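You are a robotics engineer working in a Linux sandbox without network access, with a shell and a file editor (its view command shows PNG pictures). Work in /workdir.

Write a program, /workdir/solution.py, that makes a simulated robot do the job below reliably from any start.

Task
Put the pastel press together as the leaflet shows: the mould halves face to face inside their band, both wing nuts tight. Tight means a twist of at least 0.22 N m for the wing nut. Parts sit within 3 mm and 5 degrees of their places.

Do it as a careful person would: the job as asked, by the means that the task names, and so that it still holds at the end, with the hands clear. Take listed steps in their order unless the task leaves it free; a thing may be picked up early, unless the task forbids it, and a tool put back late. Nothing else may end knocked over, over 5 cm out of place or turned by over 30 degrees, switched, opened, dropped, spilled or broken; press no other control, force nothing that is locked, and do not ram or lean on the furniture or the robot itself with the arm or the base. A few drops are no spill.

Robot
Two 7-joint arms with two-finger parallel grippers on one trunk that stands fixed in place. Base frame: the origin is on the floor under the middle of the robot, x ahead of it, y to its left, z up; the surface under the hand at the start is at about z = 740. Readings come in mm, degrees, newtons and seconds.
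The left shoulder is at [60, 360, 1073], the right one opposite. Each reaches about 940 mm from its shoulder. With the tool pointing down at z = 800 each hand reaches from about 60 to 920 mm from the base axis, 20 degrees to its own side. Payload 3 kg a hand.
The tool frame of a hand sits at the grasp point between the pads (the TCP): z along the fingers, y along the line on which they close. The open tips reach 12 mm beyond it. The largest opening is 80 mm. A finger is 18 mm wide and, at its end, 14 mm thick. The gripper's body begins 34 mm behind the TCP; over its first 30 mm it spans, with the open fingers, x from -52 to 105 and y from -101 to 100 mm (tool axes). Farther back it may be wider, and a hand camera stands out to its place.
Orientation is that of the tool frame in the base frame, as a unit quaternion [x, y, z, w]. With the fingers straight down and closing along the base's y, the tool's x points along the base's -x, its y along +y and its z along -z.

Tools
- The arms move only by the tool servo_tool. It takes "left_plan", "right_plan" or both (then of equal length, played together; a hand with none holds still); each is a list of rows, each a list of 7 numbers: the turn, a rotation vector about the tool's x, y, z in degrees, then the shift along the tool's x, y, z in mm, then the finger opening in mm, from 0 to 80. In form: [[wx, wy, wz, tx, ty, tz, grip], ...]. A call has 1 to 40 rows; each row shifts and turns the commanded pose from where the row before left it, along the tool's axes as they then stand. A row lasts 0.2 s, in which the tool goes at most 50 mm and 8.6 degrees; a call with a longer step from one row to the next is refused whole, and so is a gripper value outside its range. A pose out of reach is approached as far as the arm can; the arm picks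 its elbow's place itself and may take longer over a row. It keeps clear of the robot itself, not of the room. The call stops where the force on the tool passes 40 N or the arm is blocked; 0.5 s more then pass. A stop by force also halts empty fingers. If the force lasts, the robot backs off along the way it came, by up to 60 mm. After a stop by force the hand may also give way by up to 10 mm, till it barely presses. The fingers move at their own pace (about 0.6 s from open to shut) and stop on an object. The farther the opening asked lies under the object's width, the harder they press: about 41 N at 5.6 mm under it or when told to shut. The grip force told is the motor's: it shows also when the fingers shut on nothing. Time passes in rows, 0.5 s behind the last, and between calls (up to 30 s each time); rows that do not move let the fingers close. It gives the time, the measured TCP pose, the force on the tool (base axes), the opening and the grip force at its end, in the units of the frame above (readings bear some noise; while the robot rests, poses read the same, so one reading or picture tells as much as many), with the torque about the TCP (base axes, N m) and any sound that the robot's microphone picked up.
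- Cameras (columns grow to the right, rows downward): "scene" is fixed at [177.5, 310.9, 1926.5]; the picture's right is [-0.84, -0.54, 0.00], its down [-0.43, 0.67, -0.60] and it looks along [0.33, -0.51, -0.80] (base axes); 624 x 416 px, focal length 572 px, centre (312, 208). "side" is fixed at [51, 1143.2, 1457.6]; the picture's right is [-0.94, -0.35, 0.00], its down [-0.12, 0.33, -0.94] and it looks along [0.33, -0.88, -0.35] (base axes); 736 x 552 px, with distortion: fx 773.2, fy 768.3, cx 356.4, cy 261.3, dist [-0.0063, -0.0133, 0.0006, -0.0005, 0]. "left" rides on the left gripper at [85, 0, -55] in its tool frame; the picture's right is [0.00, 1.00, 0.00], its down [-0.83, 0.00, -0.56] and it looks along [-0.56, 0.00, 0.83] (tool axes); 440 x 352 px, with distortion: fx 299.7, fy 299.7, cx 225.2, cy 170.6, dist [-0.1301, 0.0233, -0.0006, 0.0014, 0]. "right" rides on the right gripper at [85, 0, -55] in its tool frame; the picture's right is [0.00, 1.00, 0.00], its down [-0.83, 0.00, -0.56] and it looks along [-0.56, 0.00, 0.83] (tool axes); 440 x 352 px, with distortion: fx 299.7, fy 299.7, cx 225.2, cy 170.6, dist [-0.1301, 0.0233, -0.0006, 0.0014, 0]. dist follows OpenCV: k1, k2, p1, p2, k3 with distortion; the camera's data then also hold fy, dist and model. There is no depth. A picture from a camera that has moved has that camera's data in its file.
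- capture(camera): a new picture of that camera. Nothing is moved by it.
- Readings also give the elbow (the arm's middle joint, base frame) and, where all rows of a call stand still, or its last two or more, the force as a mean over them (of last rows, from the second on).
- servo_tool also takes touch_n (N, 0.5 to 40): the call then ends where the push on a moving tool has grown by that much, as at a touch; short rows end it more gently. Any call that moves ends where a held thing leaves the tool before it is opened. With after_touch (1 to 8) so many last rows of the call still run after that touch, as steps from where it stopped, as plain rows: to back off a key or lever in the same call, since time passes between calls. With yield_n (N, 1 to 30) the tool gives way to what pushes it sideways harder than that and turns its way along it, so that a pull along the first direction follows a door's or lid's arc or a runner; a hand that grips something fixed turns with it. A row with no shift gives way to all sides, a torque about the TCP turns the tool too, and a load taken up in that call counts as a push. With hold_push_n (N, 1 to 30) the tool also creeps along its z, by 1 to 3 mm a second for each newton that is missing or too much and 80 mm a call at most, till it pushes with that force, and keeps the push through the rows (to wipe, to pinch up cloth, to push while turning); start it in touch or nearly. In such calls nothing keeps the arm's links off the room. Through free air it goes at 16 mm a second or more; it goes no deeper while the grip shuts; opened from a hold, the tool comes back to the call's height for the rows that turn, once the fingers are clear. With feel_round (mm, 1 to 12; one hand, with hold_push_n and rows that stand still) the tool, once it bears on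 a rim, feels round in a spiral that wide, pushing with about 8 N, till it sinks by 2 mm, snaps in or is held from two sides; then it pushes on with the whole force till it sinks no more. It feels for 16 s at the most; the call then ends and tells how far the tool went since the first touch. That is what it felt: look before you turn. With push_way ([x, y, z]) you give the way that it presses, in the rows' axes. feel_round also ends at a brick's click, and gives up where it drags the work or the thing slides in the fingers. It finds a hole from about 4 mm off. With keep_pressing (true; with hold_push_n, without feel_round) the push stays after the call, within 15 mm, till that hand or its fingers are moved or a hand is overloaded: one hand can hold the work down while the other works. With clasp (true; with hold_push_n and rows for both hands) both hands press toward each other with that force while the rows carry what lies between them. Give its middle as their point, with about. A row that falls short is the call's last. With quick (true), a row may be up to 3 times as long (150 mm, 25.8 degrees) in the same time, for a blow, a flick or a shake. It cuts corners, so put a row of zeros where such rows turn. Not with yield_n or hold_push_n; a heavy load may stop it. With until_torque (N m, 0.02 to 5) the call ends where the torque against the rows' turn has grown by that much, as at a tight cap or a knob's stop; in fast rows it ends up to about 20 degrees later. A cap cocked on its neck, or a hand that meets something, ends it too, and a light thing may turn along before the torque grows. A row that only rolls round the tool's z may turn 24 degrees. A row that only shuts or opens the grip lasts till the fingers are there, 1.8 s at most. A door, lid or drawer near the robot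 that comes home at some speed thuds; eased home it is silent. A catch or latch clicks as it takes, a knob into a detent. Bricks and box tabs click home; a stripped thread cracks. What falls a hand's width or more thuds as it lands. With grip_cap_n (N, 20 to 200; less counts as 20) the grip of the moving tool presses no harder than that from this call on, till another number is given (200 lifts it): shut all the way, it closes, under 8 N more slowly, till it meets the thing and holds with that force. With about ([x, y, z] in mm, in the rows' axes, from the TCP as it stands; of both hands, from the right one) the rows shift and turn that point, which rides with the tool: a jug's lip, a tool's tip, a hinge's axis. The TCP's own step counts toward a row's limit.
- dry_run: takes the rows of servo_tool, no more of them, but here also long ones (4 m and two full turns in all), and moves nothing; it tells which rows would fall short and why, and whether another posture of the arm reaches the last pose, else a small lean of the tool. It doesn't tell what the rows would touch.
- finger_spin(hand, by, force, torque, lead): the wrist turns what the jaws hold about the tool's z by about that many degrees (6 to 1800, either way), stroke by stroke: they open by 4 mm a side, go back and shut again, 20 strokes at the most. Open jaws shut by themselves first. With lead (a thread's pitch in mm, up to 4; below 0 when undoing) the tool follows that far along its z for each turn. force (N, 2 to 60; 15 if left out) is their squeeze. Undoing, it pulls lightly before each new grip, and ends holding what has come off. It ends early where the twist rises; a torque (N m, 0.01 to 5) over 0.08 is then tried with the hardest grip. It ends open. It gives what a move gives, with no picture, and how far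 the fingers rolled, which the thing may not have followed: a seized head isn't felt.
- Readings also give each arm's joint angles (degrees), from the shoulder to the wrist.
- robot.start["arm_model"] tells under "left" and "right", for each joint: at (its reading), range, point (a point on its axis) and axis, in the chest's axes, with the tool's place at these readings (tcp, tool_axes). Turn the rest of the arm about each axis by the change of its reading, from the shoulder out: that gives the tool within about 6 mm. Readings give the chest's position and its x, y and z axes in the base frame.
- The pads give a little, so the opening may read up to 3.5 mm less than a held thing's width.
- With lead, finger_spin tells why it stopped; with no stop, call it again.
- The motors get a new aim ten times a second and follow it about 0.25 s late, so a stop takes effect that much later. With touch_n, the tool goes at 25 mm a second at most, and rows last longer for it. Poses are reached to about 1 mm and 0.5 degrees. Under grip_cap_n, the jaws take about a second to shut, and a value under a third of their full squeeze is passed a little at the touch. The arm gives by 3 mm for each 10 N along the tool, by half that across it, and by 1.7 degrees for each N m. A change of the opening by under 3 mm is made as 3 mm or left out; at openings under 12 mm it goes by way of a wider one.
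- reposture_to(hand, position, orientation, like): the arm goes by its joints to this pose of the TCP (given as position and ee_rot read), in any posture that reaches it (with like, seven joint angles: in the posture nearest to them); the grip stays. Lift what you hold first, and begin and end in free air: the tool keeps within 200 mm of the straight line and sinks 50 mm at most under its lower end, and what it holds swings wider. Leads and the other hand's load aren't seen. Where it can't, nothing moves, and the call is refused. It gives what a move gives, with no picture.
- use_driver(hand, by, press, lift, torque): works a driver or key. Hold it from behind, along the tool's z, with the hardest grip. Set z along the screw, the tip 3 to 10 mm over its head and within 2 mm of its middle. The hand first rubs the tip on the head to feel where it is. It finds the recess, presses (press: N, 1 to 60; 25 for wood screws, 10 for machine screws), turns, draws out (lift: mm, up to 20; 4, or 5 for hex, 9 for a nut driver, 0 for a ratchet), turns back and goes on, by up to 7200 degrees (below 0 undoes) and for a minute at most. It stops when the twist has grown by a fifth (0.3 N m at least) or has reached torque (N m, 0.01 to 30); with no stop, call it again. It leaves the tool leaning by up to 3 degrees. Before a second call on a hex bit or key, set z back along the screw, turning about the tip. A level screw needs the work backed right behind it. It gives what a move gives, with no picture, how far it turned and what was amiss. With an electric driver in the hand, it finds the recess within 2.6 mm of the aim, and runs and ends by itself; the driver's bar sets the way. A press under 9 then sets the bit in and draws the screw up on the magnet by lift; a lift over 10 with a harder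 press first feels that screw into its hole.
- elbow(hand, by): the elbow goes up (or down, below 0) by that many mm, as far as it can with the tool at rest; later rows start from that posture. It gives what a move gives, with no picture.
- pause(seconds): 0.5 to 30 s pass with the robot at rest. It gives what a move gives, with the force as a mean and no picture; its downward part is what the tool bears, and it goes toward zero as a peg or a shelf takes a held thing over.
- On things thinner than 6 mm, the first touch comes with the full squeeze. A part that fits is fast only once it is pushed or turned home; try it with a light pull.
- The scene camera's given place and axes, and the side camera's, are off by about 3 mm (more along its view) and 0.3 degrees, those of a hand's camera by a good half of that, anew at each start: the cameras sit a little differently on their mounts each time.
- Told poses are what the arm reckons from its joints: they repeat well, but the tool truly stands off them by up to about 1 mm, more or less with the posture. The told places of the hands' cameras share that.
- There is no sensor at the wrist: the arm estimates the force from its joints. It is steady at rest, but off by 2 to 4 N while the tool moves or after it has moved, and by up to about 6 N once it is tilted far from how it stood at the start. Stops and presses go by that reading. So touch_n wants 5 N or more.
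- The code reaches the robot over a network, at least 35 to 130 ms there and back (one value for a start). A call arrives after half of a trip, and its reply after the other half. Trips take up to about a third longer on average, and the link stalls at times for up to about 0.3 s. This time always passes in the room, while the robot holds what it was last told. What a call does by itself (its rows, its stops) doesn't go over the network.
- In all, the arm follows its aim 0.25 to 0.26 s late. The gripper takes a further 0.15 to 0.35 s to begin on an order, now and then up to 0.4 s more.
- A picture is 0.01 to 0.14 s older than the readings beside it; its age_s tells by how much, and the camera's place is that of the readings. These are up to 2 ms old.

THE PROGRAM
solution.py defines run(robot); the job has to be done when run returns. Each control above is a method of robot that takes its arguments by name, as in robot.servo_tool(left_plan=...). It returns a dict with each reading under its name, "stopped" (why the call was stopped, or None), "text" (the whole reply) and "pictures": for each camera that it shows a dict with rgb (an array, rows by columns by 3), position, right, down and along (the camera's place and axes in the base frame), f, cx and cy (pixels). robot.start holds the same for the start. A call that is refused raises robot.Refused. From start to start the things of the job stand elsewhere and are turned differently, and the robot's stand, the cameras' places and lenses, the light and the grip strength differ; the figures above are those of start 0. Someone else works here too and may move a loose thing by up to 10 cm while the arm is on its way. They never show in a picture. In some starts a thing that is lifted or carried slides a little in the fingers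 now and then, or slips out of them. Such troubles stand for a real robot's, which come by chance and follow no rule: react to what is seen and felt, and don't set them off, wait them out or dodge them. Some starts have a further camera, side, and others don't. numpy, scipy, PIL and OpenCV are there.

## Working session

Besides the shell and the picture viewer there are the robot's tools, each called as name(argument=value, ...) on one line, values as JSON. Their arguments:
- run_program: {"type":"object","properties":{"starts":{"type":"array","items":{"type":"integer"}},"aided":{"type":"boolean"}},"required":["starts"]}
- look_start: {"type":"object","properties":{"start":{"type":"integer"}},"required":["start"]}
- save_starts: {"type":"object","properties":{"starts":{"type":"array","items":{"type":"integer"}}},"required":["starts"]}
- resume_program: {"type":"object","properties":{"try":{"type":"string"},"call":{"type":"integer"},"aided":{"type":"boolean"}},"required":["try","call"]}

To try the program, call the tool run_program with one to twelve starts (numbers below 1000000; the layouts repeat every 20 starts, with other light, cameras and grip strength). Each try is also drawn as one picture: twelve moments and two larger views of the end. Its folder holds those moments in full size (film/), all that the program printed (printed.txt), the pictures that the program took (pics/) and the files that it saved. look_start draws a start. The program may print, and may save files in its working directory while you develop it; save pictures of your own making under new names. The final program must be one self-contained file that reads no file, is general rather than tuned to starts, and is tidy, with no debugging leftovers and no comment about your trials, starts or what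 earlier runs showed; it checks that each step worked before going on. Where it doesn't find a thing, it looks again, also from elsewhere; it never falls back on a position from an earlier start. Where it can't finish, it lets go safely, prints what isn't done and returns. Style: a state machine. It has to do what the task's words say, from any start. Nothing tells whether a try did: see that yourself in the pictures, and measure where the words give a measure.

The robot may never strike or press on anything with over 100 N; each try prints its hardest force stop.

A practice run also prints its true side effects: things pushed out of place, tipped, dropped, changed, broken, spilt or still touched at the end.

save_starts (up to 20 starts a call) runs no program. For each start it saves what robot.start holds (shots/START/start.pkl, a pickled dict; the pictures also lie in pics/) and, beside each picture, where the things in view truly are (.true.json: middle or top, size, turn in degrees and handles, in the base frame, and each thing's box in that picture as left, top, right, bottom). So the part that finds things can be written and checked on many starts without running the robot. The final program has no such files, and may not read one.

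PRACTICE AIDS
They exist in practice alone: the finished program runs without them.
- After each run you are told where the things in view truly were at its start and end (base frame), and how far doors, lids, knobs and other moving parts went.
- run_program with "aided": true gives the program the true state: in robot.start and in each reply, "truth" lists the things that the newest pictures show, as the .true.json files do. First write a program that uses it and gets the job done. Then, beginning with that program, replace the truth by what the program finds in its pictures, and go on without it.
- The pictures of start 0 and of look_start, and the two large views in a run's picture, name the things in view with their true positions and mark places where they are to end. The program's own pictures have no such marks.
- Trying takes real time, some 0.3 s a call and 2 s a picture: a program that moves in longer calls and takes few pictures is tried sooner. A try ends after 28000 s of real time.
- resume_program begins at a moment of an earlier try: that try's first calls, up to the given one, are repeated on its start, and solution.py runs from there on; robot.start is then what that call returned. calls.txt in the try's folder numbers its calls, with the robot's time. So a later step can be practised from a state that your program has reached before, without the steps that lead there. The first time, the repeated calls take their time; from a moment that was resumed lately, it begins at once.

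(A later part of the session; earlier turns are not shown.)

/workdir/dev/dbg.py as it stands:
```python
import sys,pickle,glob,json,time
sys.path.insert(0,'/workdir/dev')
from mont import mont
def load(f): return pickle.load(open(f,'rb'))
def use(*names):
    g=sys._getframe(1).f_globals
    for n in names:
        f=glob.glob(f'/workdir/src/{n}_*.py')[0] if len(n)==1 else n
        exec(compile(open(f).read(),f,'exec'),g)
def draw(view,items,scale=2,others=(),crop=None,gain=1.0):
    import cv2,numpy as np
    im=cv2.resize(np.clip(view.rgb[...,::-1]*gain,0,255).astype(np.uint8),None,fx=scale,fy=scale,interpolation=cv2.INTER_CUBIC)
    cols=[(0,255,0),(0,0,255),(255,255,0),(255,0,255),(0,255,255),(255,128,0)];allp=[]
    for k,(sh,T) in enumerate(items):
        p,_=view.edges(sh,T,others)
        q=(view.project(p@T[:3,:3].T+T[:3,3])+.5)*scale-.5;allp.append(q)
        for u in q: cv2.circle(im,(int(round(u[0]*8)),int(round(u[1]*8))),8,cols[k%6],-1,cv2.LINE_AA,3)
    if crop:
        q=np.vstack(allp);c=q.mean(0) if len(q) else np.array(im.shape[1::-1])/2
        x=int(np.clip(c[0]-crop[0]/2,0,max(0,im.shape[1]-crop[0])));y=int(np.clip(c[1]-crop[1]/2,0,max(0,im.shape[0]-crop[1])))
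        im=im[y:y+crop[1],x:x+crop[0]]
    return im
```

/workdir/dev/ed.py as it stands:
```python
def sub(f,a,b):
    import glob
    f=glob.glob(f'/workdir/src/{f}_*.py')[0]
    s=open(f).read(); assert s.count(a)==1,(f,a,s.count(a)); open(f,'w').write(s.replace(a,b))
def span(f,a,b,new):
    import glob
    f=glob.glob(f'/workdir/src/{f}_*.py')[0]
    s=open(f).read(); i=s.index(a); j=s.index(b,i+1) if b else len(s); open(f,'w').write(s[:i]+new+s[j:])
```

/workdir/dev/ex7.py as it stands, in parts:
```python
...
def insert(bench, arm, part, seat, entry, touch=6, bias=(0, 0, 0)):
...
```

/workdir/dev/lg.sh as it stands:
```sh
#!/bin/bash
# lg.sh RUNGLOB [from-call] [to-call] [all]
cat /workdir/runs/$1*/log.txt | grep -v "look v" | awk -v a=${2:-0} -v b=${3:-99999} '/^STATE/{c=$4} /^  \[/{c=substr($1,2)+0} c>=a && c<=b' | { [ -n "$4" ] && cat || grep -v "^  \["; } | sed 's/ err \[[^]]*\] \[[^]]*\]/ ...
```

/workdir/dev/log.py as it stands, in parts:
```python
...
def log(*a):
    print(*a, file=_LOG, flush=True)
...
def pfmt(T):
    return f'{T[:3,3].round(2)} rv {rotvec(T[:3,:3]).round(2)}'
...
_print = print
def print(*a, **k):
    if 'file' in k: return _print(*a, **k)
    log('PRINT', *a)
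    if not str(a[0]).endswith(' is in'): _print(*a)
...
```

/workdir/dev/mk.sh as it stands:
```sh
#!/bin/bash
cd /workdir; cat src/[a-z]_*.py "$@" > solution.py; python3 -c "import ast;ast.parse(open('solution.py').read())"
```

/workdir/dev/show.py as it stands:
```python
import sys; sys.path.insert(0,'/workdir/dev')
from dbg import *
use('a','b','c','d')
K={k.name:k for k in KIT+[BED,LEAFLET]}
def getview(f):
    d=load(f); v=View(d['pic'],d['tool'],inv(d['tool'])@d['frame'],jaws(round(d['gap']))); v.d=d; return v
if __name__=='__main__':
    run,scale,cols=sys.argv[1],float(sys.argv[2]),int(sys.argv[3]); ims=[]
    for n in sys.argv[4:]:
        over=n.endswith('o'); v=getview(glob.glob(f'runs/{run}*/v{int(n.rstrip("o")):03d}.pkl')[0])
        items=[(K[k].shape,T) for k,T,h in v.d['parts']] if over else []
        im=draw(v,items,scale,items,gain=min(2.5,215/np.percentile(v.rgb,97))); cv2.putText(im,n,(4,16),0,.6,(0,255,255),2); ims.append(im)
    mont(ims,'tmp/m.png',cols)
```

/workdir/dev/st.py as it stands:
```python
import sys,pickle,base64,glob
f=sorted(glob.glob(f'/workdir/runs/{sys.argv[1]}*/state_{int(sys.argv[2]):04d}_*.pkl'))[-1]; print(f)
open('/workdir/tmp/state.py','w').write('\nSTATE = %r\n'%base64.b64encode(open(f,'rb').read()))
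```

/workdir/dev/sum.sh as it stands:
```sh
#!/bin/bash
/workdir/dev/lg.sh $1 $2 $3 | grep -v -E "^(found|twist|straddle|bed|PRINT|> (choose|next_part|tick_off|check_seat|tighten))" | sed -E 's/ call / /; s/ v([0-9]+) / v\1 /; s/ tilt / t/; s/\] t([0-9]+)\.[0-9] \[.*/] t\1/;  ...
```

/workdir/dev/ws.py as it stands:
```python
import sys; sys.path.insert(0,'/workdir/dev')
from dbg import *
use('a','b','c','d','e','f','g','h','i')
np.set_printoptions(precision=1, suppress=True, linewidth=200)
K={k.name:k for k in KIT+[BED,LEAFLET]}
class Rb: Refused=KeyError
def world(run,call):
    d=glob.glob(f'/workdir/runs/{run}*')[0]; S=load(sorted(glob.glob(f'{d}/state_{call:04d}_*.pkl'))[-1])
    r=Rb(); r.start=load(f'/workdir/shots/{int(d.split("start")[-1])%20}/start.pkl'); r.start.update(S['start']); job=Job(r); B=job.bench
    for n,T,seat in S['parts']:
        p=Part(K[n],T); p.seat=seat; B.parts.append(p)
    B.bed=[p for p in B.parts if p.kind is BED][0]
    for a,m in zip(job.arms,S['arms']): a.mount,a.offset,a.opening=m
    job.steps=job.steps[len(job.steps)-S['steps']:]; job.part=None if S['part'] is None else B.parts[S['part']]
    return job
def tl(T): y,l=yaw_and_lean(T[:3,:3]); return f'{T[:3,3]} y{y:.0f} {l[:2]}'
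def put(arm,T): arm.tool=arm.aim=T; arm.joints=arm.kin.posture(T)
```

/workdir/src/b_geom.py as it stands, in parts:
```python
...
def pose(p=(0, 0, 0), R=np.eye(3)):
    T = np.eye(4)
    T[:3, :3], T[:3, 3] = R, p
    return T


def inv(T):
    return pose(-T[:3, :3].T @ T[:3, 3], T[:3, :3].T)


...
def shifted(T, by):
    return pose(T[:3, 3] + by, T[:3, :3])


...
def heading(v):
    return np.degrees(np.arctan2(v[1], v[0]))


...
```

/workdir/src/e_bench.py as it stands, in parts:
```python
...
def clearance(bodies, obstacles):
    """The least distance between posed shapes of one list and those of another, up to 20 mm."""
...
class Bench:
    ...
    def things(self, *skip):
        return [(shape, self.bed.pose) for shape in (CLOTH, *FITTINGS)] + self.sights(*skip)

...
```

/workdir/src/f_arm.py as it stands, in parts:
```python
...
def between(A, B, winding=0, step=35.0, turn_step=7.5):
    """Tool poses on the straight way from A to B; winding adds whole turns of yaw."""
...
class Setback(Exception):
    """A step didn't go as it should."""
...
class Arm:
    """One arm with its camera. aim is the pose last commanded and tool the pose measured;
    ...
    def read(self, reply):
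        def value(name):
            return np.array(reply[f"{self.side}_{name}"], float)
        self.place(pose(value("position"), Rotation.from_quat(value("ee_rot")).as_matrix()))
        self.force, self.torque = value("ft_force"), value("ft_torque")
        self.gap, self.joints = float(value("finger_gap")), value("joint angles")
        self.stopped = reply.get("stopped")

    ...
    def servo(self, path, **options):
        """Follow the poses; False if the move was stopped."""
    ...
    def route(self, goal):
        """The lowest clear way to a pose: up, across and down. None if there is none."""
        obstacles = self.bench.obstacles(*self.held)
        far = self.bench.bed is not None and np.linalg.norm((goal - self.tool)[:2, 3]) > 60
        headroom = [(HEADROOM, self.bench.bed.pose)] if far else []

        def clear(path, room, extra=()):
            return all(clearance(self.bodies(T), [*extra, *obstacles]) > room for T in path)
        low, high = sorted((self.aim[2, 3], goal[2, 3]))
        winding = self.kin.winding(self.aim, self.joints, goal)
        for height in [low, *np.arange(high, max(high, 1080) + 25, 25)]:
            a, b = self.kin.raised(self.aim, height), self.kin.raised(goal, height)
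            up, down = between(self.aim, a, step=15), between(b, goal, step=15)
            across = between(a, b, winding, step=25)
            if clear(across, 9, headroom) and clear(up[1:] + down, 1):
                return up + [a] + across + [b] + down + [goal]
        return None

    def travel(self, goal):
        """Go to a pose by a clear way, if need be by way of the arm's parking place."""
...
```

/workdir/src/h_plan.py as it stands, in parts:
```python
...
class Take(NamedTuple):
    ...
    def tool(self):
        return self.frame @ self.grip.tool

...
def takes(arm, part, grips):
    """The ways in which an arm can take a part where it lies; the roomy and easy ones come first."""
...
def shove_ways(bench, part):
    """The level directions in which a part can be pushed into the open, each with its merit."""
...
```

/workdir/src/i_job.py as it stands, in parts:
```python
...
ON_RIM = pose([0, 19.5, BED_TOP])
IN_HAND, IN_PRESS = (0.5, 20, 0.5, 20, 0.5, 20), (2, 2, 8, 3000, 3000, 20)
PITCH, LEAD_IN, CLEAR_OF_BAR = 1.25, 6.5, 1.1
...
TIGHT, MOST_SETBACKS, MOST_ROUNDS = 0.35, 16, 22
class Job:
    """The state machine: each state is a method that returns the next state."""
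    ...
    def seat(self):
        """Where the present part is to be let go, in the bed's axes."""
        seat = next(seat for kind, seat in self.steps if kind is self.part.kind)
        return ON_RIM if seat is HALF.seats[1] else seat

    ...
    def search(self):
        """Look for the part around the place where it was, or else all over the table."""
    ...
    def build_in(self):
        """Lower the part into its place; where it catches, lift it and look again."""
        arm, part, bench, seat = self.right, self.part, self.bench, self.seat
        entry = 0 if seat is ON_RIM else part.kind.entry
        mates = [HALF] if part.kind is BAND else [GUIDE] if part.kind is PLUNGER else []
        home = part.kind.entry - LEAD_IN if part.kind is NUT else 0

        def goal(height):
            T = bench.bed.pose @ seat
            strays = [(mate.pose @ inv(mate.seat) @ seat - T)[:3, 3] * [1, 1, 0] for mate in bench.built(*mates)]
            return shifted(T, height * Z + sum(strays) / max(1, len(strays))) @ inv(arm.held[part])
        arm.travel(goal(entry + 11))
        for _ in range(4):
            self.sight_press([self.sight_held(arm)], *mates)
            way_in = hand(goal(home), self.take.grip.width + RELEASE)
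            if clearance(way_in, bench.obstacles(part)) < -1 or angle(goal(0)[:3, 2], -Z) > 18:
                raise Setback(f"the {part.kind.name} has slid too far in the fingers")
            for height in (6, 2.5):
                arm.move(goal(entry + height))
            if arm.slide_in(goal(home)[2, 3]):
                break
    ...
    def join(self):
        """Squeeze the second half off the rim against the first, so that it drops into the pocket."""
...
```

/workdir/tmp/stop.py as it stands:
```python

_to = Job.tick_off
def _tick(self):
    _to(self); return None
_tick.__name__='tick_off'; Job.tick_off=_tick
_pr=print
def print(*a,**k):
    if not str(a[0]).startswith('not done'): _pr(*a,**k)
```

resume_program(try="029_start35", call=221)

```text
start 35: the program ran to its end; ended at 544 s after 27 calls; force stops 0; side effects: none; picture: runs/030_start35/film.png
truly, at the start (base frame, mm): mould half middle [792.0, 35.0, 781.0], turned 137.0 degrees; mould half middle [769.0, 164.0, 781.0], turned -19.0 degrees; steel mould band middle [536.0, 84.0, 760.0], turned -134.0 degrees; red plunger guide middle [588.0, -200.0, 764.0], turned -90.0 degrees; beech plunger middle [622.0, -383.0, 776.0], turned -62.0 degrees; beech plunger middle [815.0, -465.0, 776.0], turned -114.0 degrees; beech plunger middle [806.0, -590.0, 765.0], turned 174.0 degrees; black press bar middle [673.0, -501.0, 758.0], turned -75.0 degrees; wing nut middle [500.0, -262.0, 749.0], turned -101.0 degrees; wing nut middle [519.0, -570.0, 760.0], turned -161.0 degrees; press board middle [673.0, -200.0, 752.0], turned -90.0 degrees; press bed middle [733.0, -200.0, 812.0], turned -90.0 degrees
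truly, at the end (base frame, mm): mould half middle [721.0, -200.0, 789.0], turned 89.0 degrees; mould half middle [744.0, -200.0, 789.0], turned -90.0 degrees; steel mould band middle [733.0, -200.0, 794.0], turned -90.0 degrees; red plunger guide middle [732.0, -200.0, 824.0], turned 89.0 degrees; beech plunger middle [733.0, -169.0, 819.0], turned -156.0 degrees; beech plunger middle [732.0, -200.0, 819.0], turned 161.0 degrees; beech plunger middle [732.0, -231.0, 819.0], turned 85.0 degrees; black press bar middle [673.0, -501.0, 758.0], turned -75.0 degrees; wing nut middle [500.0, -260.0, 749.0], turned -100.0 degrees; wing nut middle [521.0, -569.0, 760.0], turned -161.0 degrees; press bed middle [733.0, -200.0, 812.0], turned -91.0 degrees; press board middle [673.0, -200.0, 752.0], turned -90.0 degrees; press leaflet middle [941.0, -400.0, 873.0], turned -90.0 degrees; blue painting t-shirt middle [953.0, -22.0, 784.0], its own corners (two of the hem, then the upper outer ends) [[1047.0, -14.0, 744.0], [943.0, -40.0, 742.0], [1034.0, 107.0, 752.0], [1022.0, -82.0, 741.0]], the middle of its top edge [843.0, 10.0, 745.0], 12% lying open
```

```bash
cd /workdir; dev/lg.sh 030_start35 0 12 all | sed 's/ F \[.*gap/ gap/' | cut -c1-170; grep -n reposture runs/030_start35/calls.txt
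```

```text
> next_part call 3 plunger
> locate call 3 plunger
 [4] l n18 -> [659.5 500.1 1029.2] yaw -0.2 lean [-0.1 0.1] gap 31.6 q [25 18 -42 106 14 61 -22] 
 [5] r n28 -> [599.5 -700.1 1031.7] yaw 0.0 lean [-0.3 -0.1] gap 79.6 q [-151 -52 97 98 53 79 -63] 
 [7] r n18 -> [809.4 -591.7 843.1] yaw 0.1 lean [-0.1 -8.1] gap 79.6 q [-20 55 3 69 0 48 -18] 
 [9] r n22 -> [791.7 -613. 838.8] yaw -119.7 lean [4.8 -2.8] gap 79.6 q [-11 59 -16 63 22 60 90] 
locate 62 v2 [388.7 78.3 -10.8] tilt 0.0
> choose call 10 plunger
> pick call 10 plunger
 [11] r n1 -> [791.7 -613. 838.9] yaw -119.7 lean [4.8 -3.0] gap 37.6 q [-11 59 -16 63 22 60 90] 
 [12] r n24 -> [805.2 -591.1 834.6] yaw -2.0 lean [-0.3 -0.1] gap 37.6 q [-17 61 0 58 0 61 -15] 
pick 65 v3 [388.4 78.3 -10.8] tilt 0.0
227:227 503.1 s reposture_to
```

View /workdir/runs/030_start35/film.png

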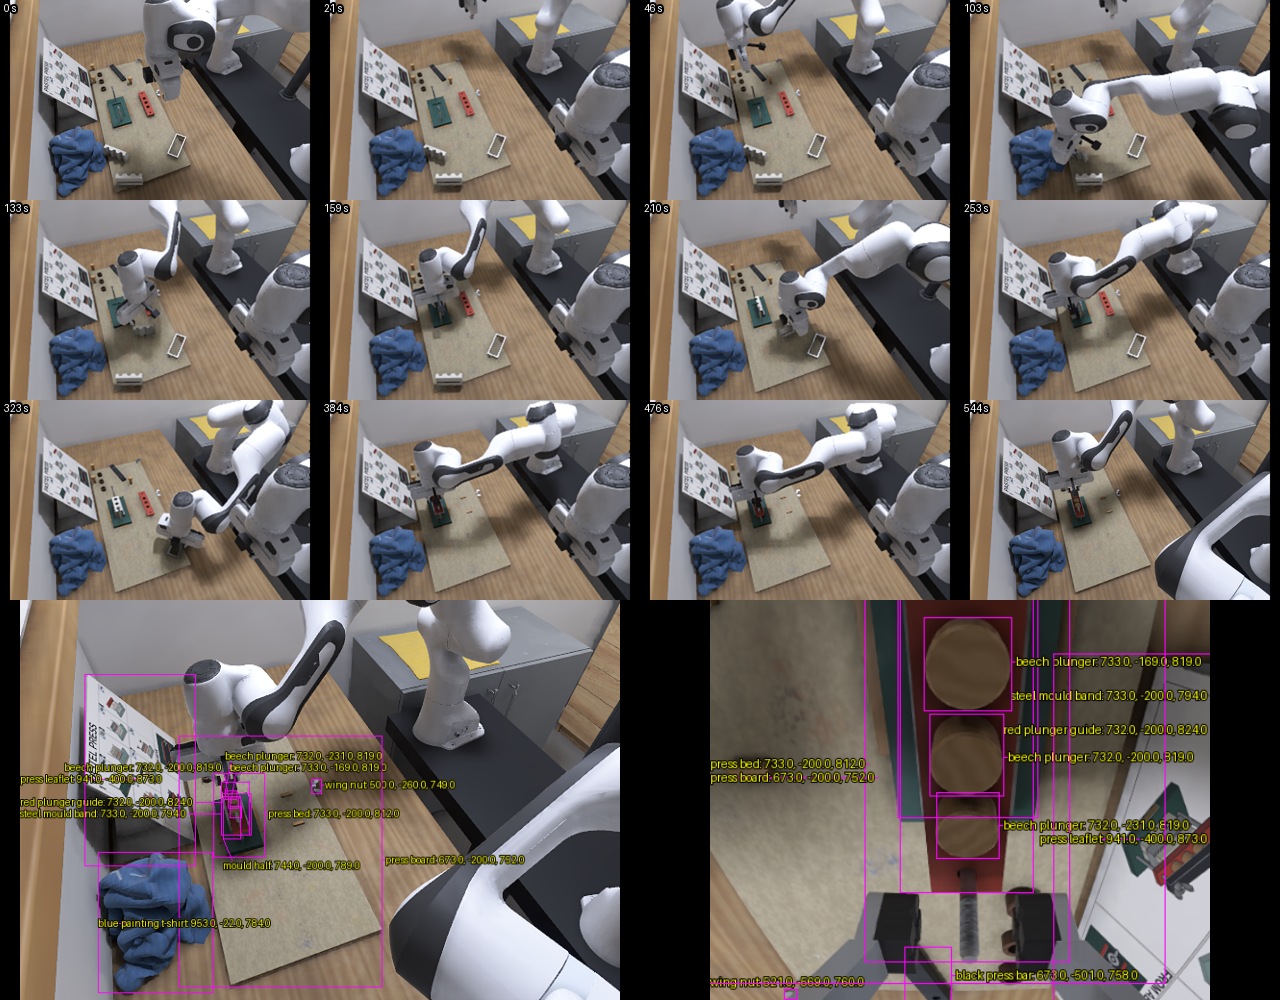

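```bash
cd /workdir && python3 - <<'E'
import pickle,base64,numpy as np
S=pickle.load(open('runs/028_start33/state_0122_next_part.pkl','rb'))
i=S['part']; n,T,seat=S['parts'][i]; print(n,seat[:3,0]); S['parts'][i]=(n,T,None); S['steps']+=1; S['state']='check_seat'
open('tmp/state.py','w').write('\nSTATE = %r\n'%base64.b64encode(pickle.dumps(S)))
E
dev/mk.sh dev/log.py tmp/state.py tmp/stop.py
```

```text
mould half [1. 0. 0.]
```

resume_program(try="028_start33", call=122)

```text
start 33: the program ran to its end; ended at 316 s after 15 calls; force stops 0; side effects: none; picture: runs/031_start33/film.png
truly, at the start (base frame, mm): mould half middle [771.0, 165.0, 781.0], turned -180.0 degrees; mould half middle [727.0, 91.0, 781.0], turned -63.0 degrees; steel mould band middle [487.0, 60.0, 757.0], turned -19.0 degrees; red plunger guide middle [588.0, -200.0, 764.0], turned -90.0 degrees; beech plunger middle [760.0, -53.0, 776.0], turned 151.0 degrees; beech plunger middle [524.0, -492.0, 776.0], turned 129.0 degrees; beech plunger middle [544.0, -570.0, 776.0], turned 12.0 degrees; black press bar middle [692.0, -494.0, 758.0], turned 101.0 degrees; wing nut middle [499.0, -350.0, 748.0], turned -130.0 degrees; wing nut middle [601.0, -575.0, 760.0], turned 39.0 degrees; blue painting t-shirt middle [953.0, -22.0, 784.0], its own corners (two of the hem, then the upper outer ends) [[1047.0, -14.0, 744.0], [943.0, -40.0, 742.0], [1034.0, 107.0, 752.0], [1022.0, -82.0, 741.0]], the middle of its top edge [843.0, 10.0, 745.0], 12% lying open; press bed middle [733.0, -200.0, 812.0], turned -90.0 degrees; press board middle [673.0, -200.0, 752.0], turned -90.0 degrees
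truly, at the end (base frame, mm): mould half middle [745.0, -200.0, 789.0], turned -90.0 degrees; mould half middle [723.0, -200.0, 789.0], turned 90.0 degrees; steel mould band middle [487.0, 60.0, 757.0], turned -19.0 degrees; red plunger guide middle [588.0, -200.0, 764.0], turned -90.0 degrees; beech plunger middle [760.0, -53.0, 776.0], turned 151.0 degrees; beech plunger middle [524.0, -492.0, 776.0], turned 129.0 degrees; beech plunger middle [544.0, -570.0, 776.0], turned 12.0 degrees; black press bar middle [692.0, -494.0, 758.0], turned 101.0 degrees; wing nut middle [499.0, -350.0, 748.0], turned -130.0 degrees; wing nut middle [603.0, -573.0, 760.0], turned 39.0 degrees; press bed middle [733.0, -200.0, 812.0], turned -90.0 degrees; press board middle [673.0, -200.0, 752.0], turned -90.0 degrees; press leaflet middle [947.0, -416.0, 873.0], turned -88.0 degrees; blue painting t-shirt middle [953.0, -22.0, 784.0], its own corners (two of the hem, then the upper outer ends) [[1047.0, -14.0, 744.0], [943.0, -40.0, 742.0], [1034.0, 107.0, 752.0], [1022.0, -82.0, 741.0]], the middle of its top edge [843.0, 10.0, 745.0], 12% lying open
```

```bash
cd /workdir && dev/lg.sh 031_start33 0 120 all | sed 's/ Tq.*//' | cut -c1-170
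```

```text
> check_seat call 3 mould half
bed 77 v1 [-0.3 -0.3 -0.1] tilt 0.1
seat 66 v1 [-0.7 0.3 12.1] tilt 3.5
> settle call 4 mould half
 [5] l n18 -> [658.6 500.3 1031.4] yaw 0.2 lean [0.1 -0.2] F [0.2 -1. -0.6]
 [6] r n1 -> [733.3 -215.6 848.2] yaw 90.0 lean [0. 0.3] F [-1.2 -1.2 -1.2]
 [7] r n6 -> [747.9 -215. 846.9] yaw 90.0 lean [0. -0.3] F [-1.9 -0.5 -1.5]
 [8] r n10 {'touch_n': 7} -> [748.6 -215.3 834.5] yaw 90.0 lean [0. -0.3] F [-0.7 -0.8 0.1]
 [9] r n4 {'touch_n': 7} -> [749. -215.3 834.5] yaw 90.0 lean [0. -0.3] F [-1.1 -1.2 0.5]
 [10] r n16 {'hold_push_n': 8} -> [748.2 -219.2 831.4] yaw 90.0 lean [0.2 -0.2] F [-2.4 5.8 7.5]
 [11] r n6 -> [747.6 -222. 872.2] yaw 90.0 lean [0.2 -0.2] F [0. -1.5 -0.8]
> locate call 11 mould half
 [12] r n7 -> [745. -187.8 894.2] yaw 89.8 lean [-6.3 0.1] F [-0.6 0.3 0.7]
 [14] r n33 -> [744.3 -214.7 894.3] yaw -89.8 lean [5.7 0.0] F [-1.6 -0.9 0.2]
locate 64 v3 [0.0 0.8 7.3] tilt 0.0
bed 86 v3 [-0.0 0.1 -0.2] tilt 0.1
> choose call 15 mould half
> tick_off call 15 mould half
PRINT mould half is in
```

```bash
cd /workdir && cat > tmp/slips.py <<'E'
import re,glob,pickle,os,numpy as np
for f in sorted(glob.glob('runs/0[2-9][0-9]_*/log.txt')):
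    if f.split('/')[1][:3] in ('025','026','027'): continue
    st=''; d=os.path.dirname(f); S=glob.glob(d+'/state_*')
    if not S: continue
    B=[T for n,T,s in pickle.load(open(S[0],'rb'))['parts'] if n=='bed'][0]; prev=None
    for l in open(f):
        if l.startswith('STATE'): st=' '.join(l.split()[1:2]+l.split()[4:])
        m=re.match(r'  \[(\d+)\] ([lr]) n(\d+).*?-> \[([^\]]*)\]',l)
        if m:
            p=(np.linalg.inv(B)@np.array([*map(float,m[4].split()),1]))[:3].round().astype(int)
            if 'held thing left' in l: print(d[5:],m[1],st,'row',re.search(r'row (\d+)',l)[1],'of',m[3],prev,'->',p)
            prev=p
        if "in the fingers as" in l and l.startswith('SETBACK'): print(d[5:],'  slid/gone',st,prev)
E
python3 tmp/slips.py | sed 's/  */ /g'
```

```text
021_start0 slid/gone pick bar [255 -52 44]
022_start20 299 set_down wing nut row 23 of 33 [368 6 42] -> [ -32 -159 93]
023_start20 185 build_in plunger row 15 of 23 [ 260 -117 80] -> [ 89 -39 163]
023_start22 62 pick mould half row 6 of 6 [-273 -76 54] -> [-273 -77 84]
023_start22 slid/gone pick mould half [-273 -77 84]
023_start22 120 build_in band row 15 of 32 [-285 -225 46] -> [-200 -160 170]
023_start22 232 build_in plunger row 19 of 29 [339 29 80] -> [106 9 189]
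023_start22 654 tighten wing nut row 1 of 2 [-69 0 124] -> [-69 0 124]
024_start25 42 build_in mould half row 7 of 46 [-249 9 83] -> [-249 9 172]
024_start25 57 build_in mould half row 5 of 46 [-249 9 84] -> [-249 10 149]
024_start41 89 set_down mould half row 16 of 22 [-345 46 84] -> [-168 -94 134]
024_start41 245 build_in bar row 4 of 37 [255 -49 42] -> [255 -49 88]
024_start41 285 set_down wing nut row 14 of 21 [ 40 -203 44] -> [ 96 -184 94]
024_start43 924 tighten wing nut row 2 of 2 [ 71 1 124] -> [ 71 1 124]
028_start28 289 set_down wing nut row 8 of 8 [ -2 -183 32] -> [ -2 -183 18]
028_start29 648 tighten wing nut row 5 of 109 [ 70 0 124] -> [ 70 0 124]
028_start33 43 set_down mould half row 13 of 21 [-304 -16 85] -> [-190 -107 134]
028_start33 423 set_down wing nut row 5 of 41 [ 378 -125 44] -> [ 377 -125 111]
029_start34 295 build_in wing nut row 18 of 23 [ -2 -182 45] -> [-55 -40 149]
029_start34 444 set_down wing nut row 6 of 28 [ 417 -245 30] -> [ 409 -243 82]
029_start34 slid/gone recover wing nut [ 0 -184 32]
029_start34 500 set_down wing nut row 15 of 28 [ 414 -249 33] -> [ 186 -213 88]
```

```bash
cd /workdir && python3 - <<'E'
import sys; sys.path.insert(0,'/workdir/dev')
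from ed import *
sub('f','''        for height in [low, *np.arange(high, max(high, 1080) + 25, 25)]:''','''        for height in [*np.arange(low, high, 20), *np.arange(high, max(high, 1080) + 25, 25)]:''')
sub('i','''        arm.travel(goal(entry + 11))
''','''        arm.travel(shifted(goal(max(entry + 11, CARRY - seat[2, 3])), -BEFORE_PRESS * bench.bed.pose[:3, 1]))
        arm.travel(goal(entry + 11))
''')
sub('i','''        """Lower the part into its place; where it catches, lift it and look again."""''','''        """Bring the part in from the front and lower it; where it catches, lift it and look again."""''')
sub('i','''IN_HAND, IN_PRESS =''','''CARRY, BEFORE_PRESS = 79, 100
IN_HAND, IN_PRESS =''')
E
cat > dev/dropper.py <<'E'

# practice only: let a carried part go on purpose, to exercise the recovery
MOST_SETBACKS = 60; MOST_ROUNDS = 60
_tr = Arm.travel
def _dropping(self, goal):
    if self.held and DROPS:
        part = next(iter(self.held)); B = inv(self.bench.bed.pose)
        end = B @ goal @ self.held[part]
        if DROPS[0][0] == part.kind.name and abs(end[1, 3]) < 25 and abs(end[0, 3]) < 80:
            y = DROPS.pop(0)[1]
            self.aim = pose(self.tool[:3, 3], self.aim[:3, :3])
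            path = self.route(goal); path = [T for a, b in zip(path, path[1:]) for T in between(a, b, step=4)]
            k = int(np.argmin([abs((B @ T @ self.held[part])[1, 3] - y) for T in path]))
            self.servo(path[k % 4:k + 1:4] + [path[k]])
            self.opening = min(80, self.gap + 12); self.servo([self.aim] * 2)
            self.opening = 0; self.servo([self.aim] * 4)
            log('NOTE DROPPED', part.kind.name, pfmt(B @ part.pose))
            raise Setback('test drop')
    return _tr(self, goal)
Arm.travel = _dropping
_pr2 = print
def print(*a, **k):
    if 'test drop' not in str(a[0]) and 'not done' not in str(a[0]): _pr2(str(a[0])[:90])
    else: log('PRINT', *a)
Job.run_down = lambda self: None
def _nosurvey(self): log('STATE survey call', _N[1]); return None
_nosurvey.__name__ = 'survey'
if not globals().get('SURVEY'): Job.survey = _nosurvey
_push = Job.push
def _push2(self):
    if self.part.snags > 1: return None
    return _push(self)
_push2.__name__ = 'push'; Job.push = _push2
E
dev/sum.sh 028_start30 | cut -c1-60; ls runs/028_start30 | grep next_part | tr '\n' ' '
```

```text
> survey 0  
L 28 half 69 v14 [-275 -86 -1] t0 > pick 32 69 h77t0 > build
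L 50 half 79 v20 [-326 5 -0] t0 > pick 54 72 h75t0 > build_i
L 85 band 67 v27 [-257 -148 -0] t0 > pick 89 65 h63t0 > buil
L 107 guide 81 v33 [-0 -145 7] t0 > pick 111 86 h87t0 > buil
L 128 plunger 66 v39 [204 -70 0] t0 > pick 132 65 h73t0 > bu
L 151 plunger 66 v45 [238 -152 1] t0 > pick 155 63 h78t0 > b
L 173 plunger 62 v51 [283 57 1] t0 > pick 177 63 h72t0 > bui
L 195 bar 76 v57 [311 -23 -1] t0 > pick 199 51 h30t0 > build
L 216 nut 77 v63 [34 -226 -2] t90 > push 220 
L 226 nut 70 v65 [39 -265 1] t120 > pick 231 70 h72t119 > se
L 247 nut 78 v70 [11 -179 7] t90 > pick 251 75 h80t89 > set_
L 267 nut 72 v75 [4 -184 -0] t0 > pick 271 67 h76t0 > build_
L 290 nut 78 v81 [261 -88 7] t90 > pick 295 74 h74t88 > set_
L 311 nut 66 v86 [104 -183 -1] t0 > pick 315 71 h73t0 > buil

state_0028_next_part.pkl state_0050_next_part.pkl state_0085_next_part.pkl state_0107_next_part.pkl state_0128_next_part.pkl state_0151_next_part.pkl state_0173_next_part.pkl state_0195_next_part.pkl state_0216_next_part.pkl state_0290_next_part.pkl state_0334_next_part.pkl 
```

```bash
cd /workdir && cat > tmp/d.py <<'E'

DROPS = [("band", -65), ("band", -48), ("band", -35), ("band", -22), ("band", -10), ("guide", -55), ("guide", -32), ("guide", -18), ("guide", -6), ("plunger", -40), ("plunger", -22), ("plunger", -8), ("bar", -50), ("bar", -25), ("bar", -8)]
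E
python3 dev/st.py 028_start30 85; dev/mk.sh dev/log.py tmp/state.py tmp/d.py dev/dropper.py
```

```text
/workdir/runs/028_start30/state_0085_next_part.pkl
```

resume_program(try="028_start30", call=85)

```text
start 30: the program crashed; ended at 188 s after 3 calls; force stops 0; side effects: none; picture: runs/032_start30/film.png
truly, at the start (base frame, mm): mould half middle [657.0, 75.0, 781.0], turned -95.0 degrees; mould half middle [744.0, 118.0, 781.0], turned -152.0 degrees; steel mould band middle [585.0, 57.0, 760.0], turned 85.0 degrees; red plunger guide middle [588.0, -200.0, 764.0], turned -90.0 degrees; beech plunger middle [663.0, -404.0, 776.0], turned 53.0 degrees; beech plunger middle [791.0, -483.0, 776.0], turned -101.0 degrees; beech plunger middle [581.0, -438.0, 776.0], turned -153.0 degrees; black press bar middle [709.0, -511.0, 758.0], turned -87.0 degrees; wing nut middle [499.0, -242.0, 749.0], turned -48.0 degrees; wing nut middle [639.0, -471.0, 760.0], turned -17.0 degrees; press board middle [673.0, -200.0, 752.0], turned -90.0 degrees; press bed middle [733.0, -200.0, 812.0], turned -90.0 degrees; blue painting t-shirt middle [953.0, -22.0, 784.0], its own corners (two of the hem, then the upper outer ends) [[1047.0, -14.0, 744.0], [943.0, -40.0, 742.0], [1034.0, 107.0, 752.0], [1022.0, -82.0, 741.0]], the middle of its top edge [843.0, 10.0, 745.0], 12% lying open; press leaflet middle [943.0, -415.0, 873.0], turned -91.0 degrees
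truly, at the end (base frame, mm): mould half middle [722.0, -200.0, 789.0], turned 90.0 degrees; mould half middle [744.0, -199.0, 789.0], turned -90.0 degrees; steel mould band middle [585.0, 57.0, 760.0], turned 85.0 degrees; red plunger guide middle [588.0, -200.0, 764.0], turned -90.0 degrees; beech plunger middle [663.0, -404.0, 776.0], turned 53.0 degrees; beech plunger middle [791.0, -483.0, 776.0], turned -101.0 degrees; beech plunger middle [581.0, -438.0, 776.0], turned -153.0 degrees; black press bar middle [709.0, -511.0, 758.0], turned -87.0 degrees; wing nut middle [498.0, -243.0, 749.0], turned -49.0 degrees; wing nut middle [641.0, -472.0, 760.0], turned -17.0 degrees; press bed middle [733.0, -200.0, 812.0], turned -90.0 degrees; press board middle [673.0, -200.0, 752.0], turned -90.0 degrees; press leaflet middle [943.0, -415.0, 873.0], turned -91.0 degrees; blue painting t-shirt middle [953.0, -22.0, 784.0], its own corners (two of the hem, then the upper outer ends) [[1047.0, -14.0, 744.0], [943.0, -40.0, 742.0], [1034.0, 107.0, 752.0], [1022.0, -82.0, 741.0]], the middle of its top edge [843.0, 10.0, 745.0], 12% lying open
tr(a[0]) and 'not done' not in str(a[0]): _pr2(str(a[0])[:90])
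                                                                     ~~~~^^^^^^^^^^^^^^^^
  File "solution.py", line 1918, in print
    log('PRINT', *a)
    ~~~^^^^^^^^^^^^^
  File "solution.py", line 1860, in log
    print(*a, file=_LOG, flush=True)
    ~~~~~^^^^^^^^^^^^^^^^^^^^^^^^^^^
  File "solution.py", line 1963, in print
    if 'test drop' not in str(a[0]) and 'not done' not in str(a[0]): _pr2(str(a[0])[:90])
                                                                     ~~~~^^^^^^^^^^^^^^^^
  File "solution.py", line 1918, in print
    log('PRINT', *a)
    ~~~^^^^^^^^^^^^^
  File "solution.py", line 1860, in log
    print(*a, file=_LOG, flush=True)
    ~~~~~^^^^^^^^^^^^^^^^^^^^^^^^^^^
  File "solution.py", line 1963, in print
    if 'test drop' not in str(a[0]) and 'not done' not in str(a[0]): _pr2(str(a[0])[:90])
                                                                     ~~~~^^^^^^^^^^^^^^^^
  File "solution.py", line 1918, in print
    log('PRINT', *a)
    ~~~^^^^^^^^^^^^^
  File "solution.py", line 1860, in log
    print(*a, file=_LOG, flush=True)
    ~~~~~^^^^^^^^^^^^^^^^^^^^^^^^^^^
  File "solution.py", line 1963, in print
    if 'test drop' not in str(a[0]) and 'not done' not in str(a[0]): _pr2(str(a[0])[:90])
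                                                                     ~~~~^^^^^^^^^^^^^^^^
  File "solution.py", line 1918, in print
    log('PRINT', *a)
    ~~~^^^^^^^^^^^^^
  File "solution.py", line 1860, in log
    print(*a, file=_LOG, flush=True)
    ~~~~~^^^^^^^^^^^^^^^^^^^^^^^^^^^
  File "solution.py", line 1963, in print
    if 'test drop' not in str(a[0]) and 'not done' not in str(a[0]): _pr2(str(a[0])[:90])
                                                                     ~~~~^^^^^^^^^^^^^^^^
  File "solution.py", line 1918, in print
    log('PRINT', *a)
    ~~~^^^^^^^^^^^^^
  File "solution.py", line 1860, in log
    print(*a, file=_LOG, flush=True)
    ~~~~~^^^^^^^^^^^^^^^^^^^^^^^^^^^
  File "solution.py", line 1963, in print
    if 'test drop' not in str(a[0]) and 'not done' not in str(a[0]): _pr2(str(a[0])[:90])
                                                                     ~~~~^^^^^^^^^^^^^^^^
  File "solution.py", line 1918, in print
    log('PRINT', *a)
    ~~~^^^^^^^^^^^^^
  File "solution.py", line 1860, in log
    print(*a, file=_LOG, flush=True)
    ~~~~~^^^^^^^^^^^^^^^^^^^^^^^^^^^
RecursionError: maximum recursion depth exceeded
```

```bash
cd /workdir && dev/sum.sh 032_start30
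```

```text
(no output)
```

```bash
cd /workdir && python3 - <<'E'
s=open('dev/dropper.py').read()
s=s.replace("def print(*a, **k):\n","def print(*a, **k):\n    if 'file' in k: return _print(*a, **k)\n")
open('dev/dropper.py','w').write(s)
E
dev/mk.sh dev/log.py tmp/state.py tmp/d.py dev/dropper.py; cd tmp && python3 -c "
import sys; sys.path.insert(0,'..'); import solution as s; s.print('x'); s.print('test drop')"
```

```text
x
```

resume_program(try="028_start30", call=85)

```text
start 30: the program ran to its end; ended at 510 s after 129 calls; force stops 0; side effects: none; picture: runs/033_start30/film.png
truly, at the start (base frame, mm): mould half middle [657.0, 75.0, 781.0], turned -95.0 degrees; mould half middle [744.0, 118.0, 781.0], turned -152.0 degrees; steel mould band middle [585.0, 57.0, 760.0], turned 85.0 degrees; red plunger guide middle [588.0, -200.0, 764.0], turned -90.0 degrees; beech plunger middle [663.0, -404.0, 776.0], turned 53.0 degrees; beech plunger middle [791.0, -483.0, 776.0], turned -101.0 degrees; beech plunger middle [581.0, -438.0, 776.0], turned -153.0 degrees; black press bar middle [709.0, -511.0, 758.0], turned -87.0 degrees; wing nut middle [499.0, -242.0, 749.0], turned -48.0 degrees; wing nut middle [639.0, -471.0, 760.0], turned -17.0 degrees; press board middle [673.0, -200.0, 752.0], turned -90.0 degrees; press bed middle [733.0, -200.0, 812.0], turned -90.0 degrees; blue painting t-shirt middle [953.0, -22.0, 784.0], its own corners (two of the hem, then the upper outer ends) [[1047.0, -14.0, 744.0], [943.0, -40.0, 742.0], [1034.0, 107.0, 752.0], [1022.0, -82.0, 741.0]], the middle of its top edge [843.0, 10.0, 745.0], 12% lying open; press leaflet middle [943.0, -415.0, 873.0], turned -91.0 degrees
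truly, at the end (base frame, mm): mould half middle [722.0, -200.0, 789.0], turned 90.0 degrees; mould half middle [744.0, -199.0, 789.0], turned -90.0 degrees; steel mould band middle [661.0, -202.0, 762.0], turned 93.0 degrees; red plunger guide middle [588.0, -200.0, 764.0], turned -90.0 degrees; beech plunger middle [663.0, -404.0, 776.0], turned 53.0 degrees; beech plunger middle [791.0, -483.0, 776.0], turned -101.0 degrees; beech plunger middle [581.0, -438.0, 776.0], turned -153.0 degrees; black press bar middle [709.0, -511.0, 758.0], turned -87.0 degrees; wing nut middle [498.0, -243.0, 749.0], turned -49.0 degrees; wing nut middle [641.0, -472.0, 760.0], turned -17.0 degrees; press board middle [673.0, -200.0, 752.0], turned -90.0 degrees; press bed middle [733.0, -200.0, 812.0], turned -90.0 degrees; blue painting t-shirt middle [953.0, -22.0, 784.0], its own corners (two of the hem, then the upper outer ends) [[1047.0, -14.0, 744.0], [943.0, -40.0, 742.0], [1034.0, 107.0, 752.0], [1022.0, -82.0, 741.0]], the middle of its top edge [843.0, 10.0, 745.0], 12% lying open; press leaflet middle [943.0, -415.0, 873.0], turned -91.0 degrees
setback in push: there is no way to get at the band
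setback in push: there is no way to get at the band
```

```bash
cd /workdir && dev/sum.sh 033_start30
```

```text
L 3 band 72 v2 [-257 -148 -0] t0 > pick 8 66 h63t0 > build_in 17 DROPPED band [-0 -66 78] !('test drop') > recover 21 
L 23 band 70 v6 [-1 -62 8] t20 > pick 27 69 h69t20 > set_down 36 h64t0 
L 42 band 67 v11 [-170 -85 -0] t0 > pick 46 66 h63t0 > build_in 55 DROPPED band [-0 -46 79] !('test drop') > recover 59 
L 61 band 33 v15 [0 -59 5] t0 > search 65 search 71 v19 [0 -57 9] t19 
L 73 band 80 v21 [0 -55 10] t26 > pick 77 64 h68t25 > set_down 86 h65t0 
L 92 band 62 v26 [-169 -84 -0] t0 > pick 96 65 h63t0 > build_in 105 DROPPED band [-0 -35 78] !('test drop') > recover 109 
L 111 band 64 v30 [2 -73 0] t0 
L 115 band 70 v32 [2 -72 1] t3 > push 119 !('there is no way to get at the band') > recover 119 
L 120 band 70 v34 [2 -71 1] t4 > push 124 !('there is no way to get at the band') > recover 124 
L 125 band 61 v36 [2 -72 1] t0 
```

```bash
cd /workdir && python3 dev/show.py 033_start30 1.1 3 15o 31o 32; cat > tmp/x.py <<'E'
import sys; sys.path.insert(0,'/workdir/dev')
from ws import *
job=world('033_start30',119); B=job.bench; part=job.part
print((inv(B.bed.pose)@part.pose)[:3], part.tilt)
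for arm in job.arms: print(len(list(takes(arm,part,part.kind.spare_grips+part.kind.grips))))
print([(round(m),round(heading(w))) for m,w in shove_ways(B,part)])
for o in B.things(part):
    c=clearance([part.body],[o])
    if c<15: print(c,o[0].middle)
E
python3 tmp/x.py
```

```text
[[ -1.    0.    0.    2.2]
 [ -0.   -1.   -0.1 -72. ]
 [  0.   -0.1   1.    1.3]] 3.6063599511818945
0
0
[]
-2.9258451458694754 [0.  0.  3.5]
1.2404263321603253 [ 0.  0. 61.]
```

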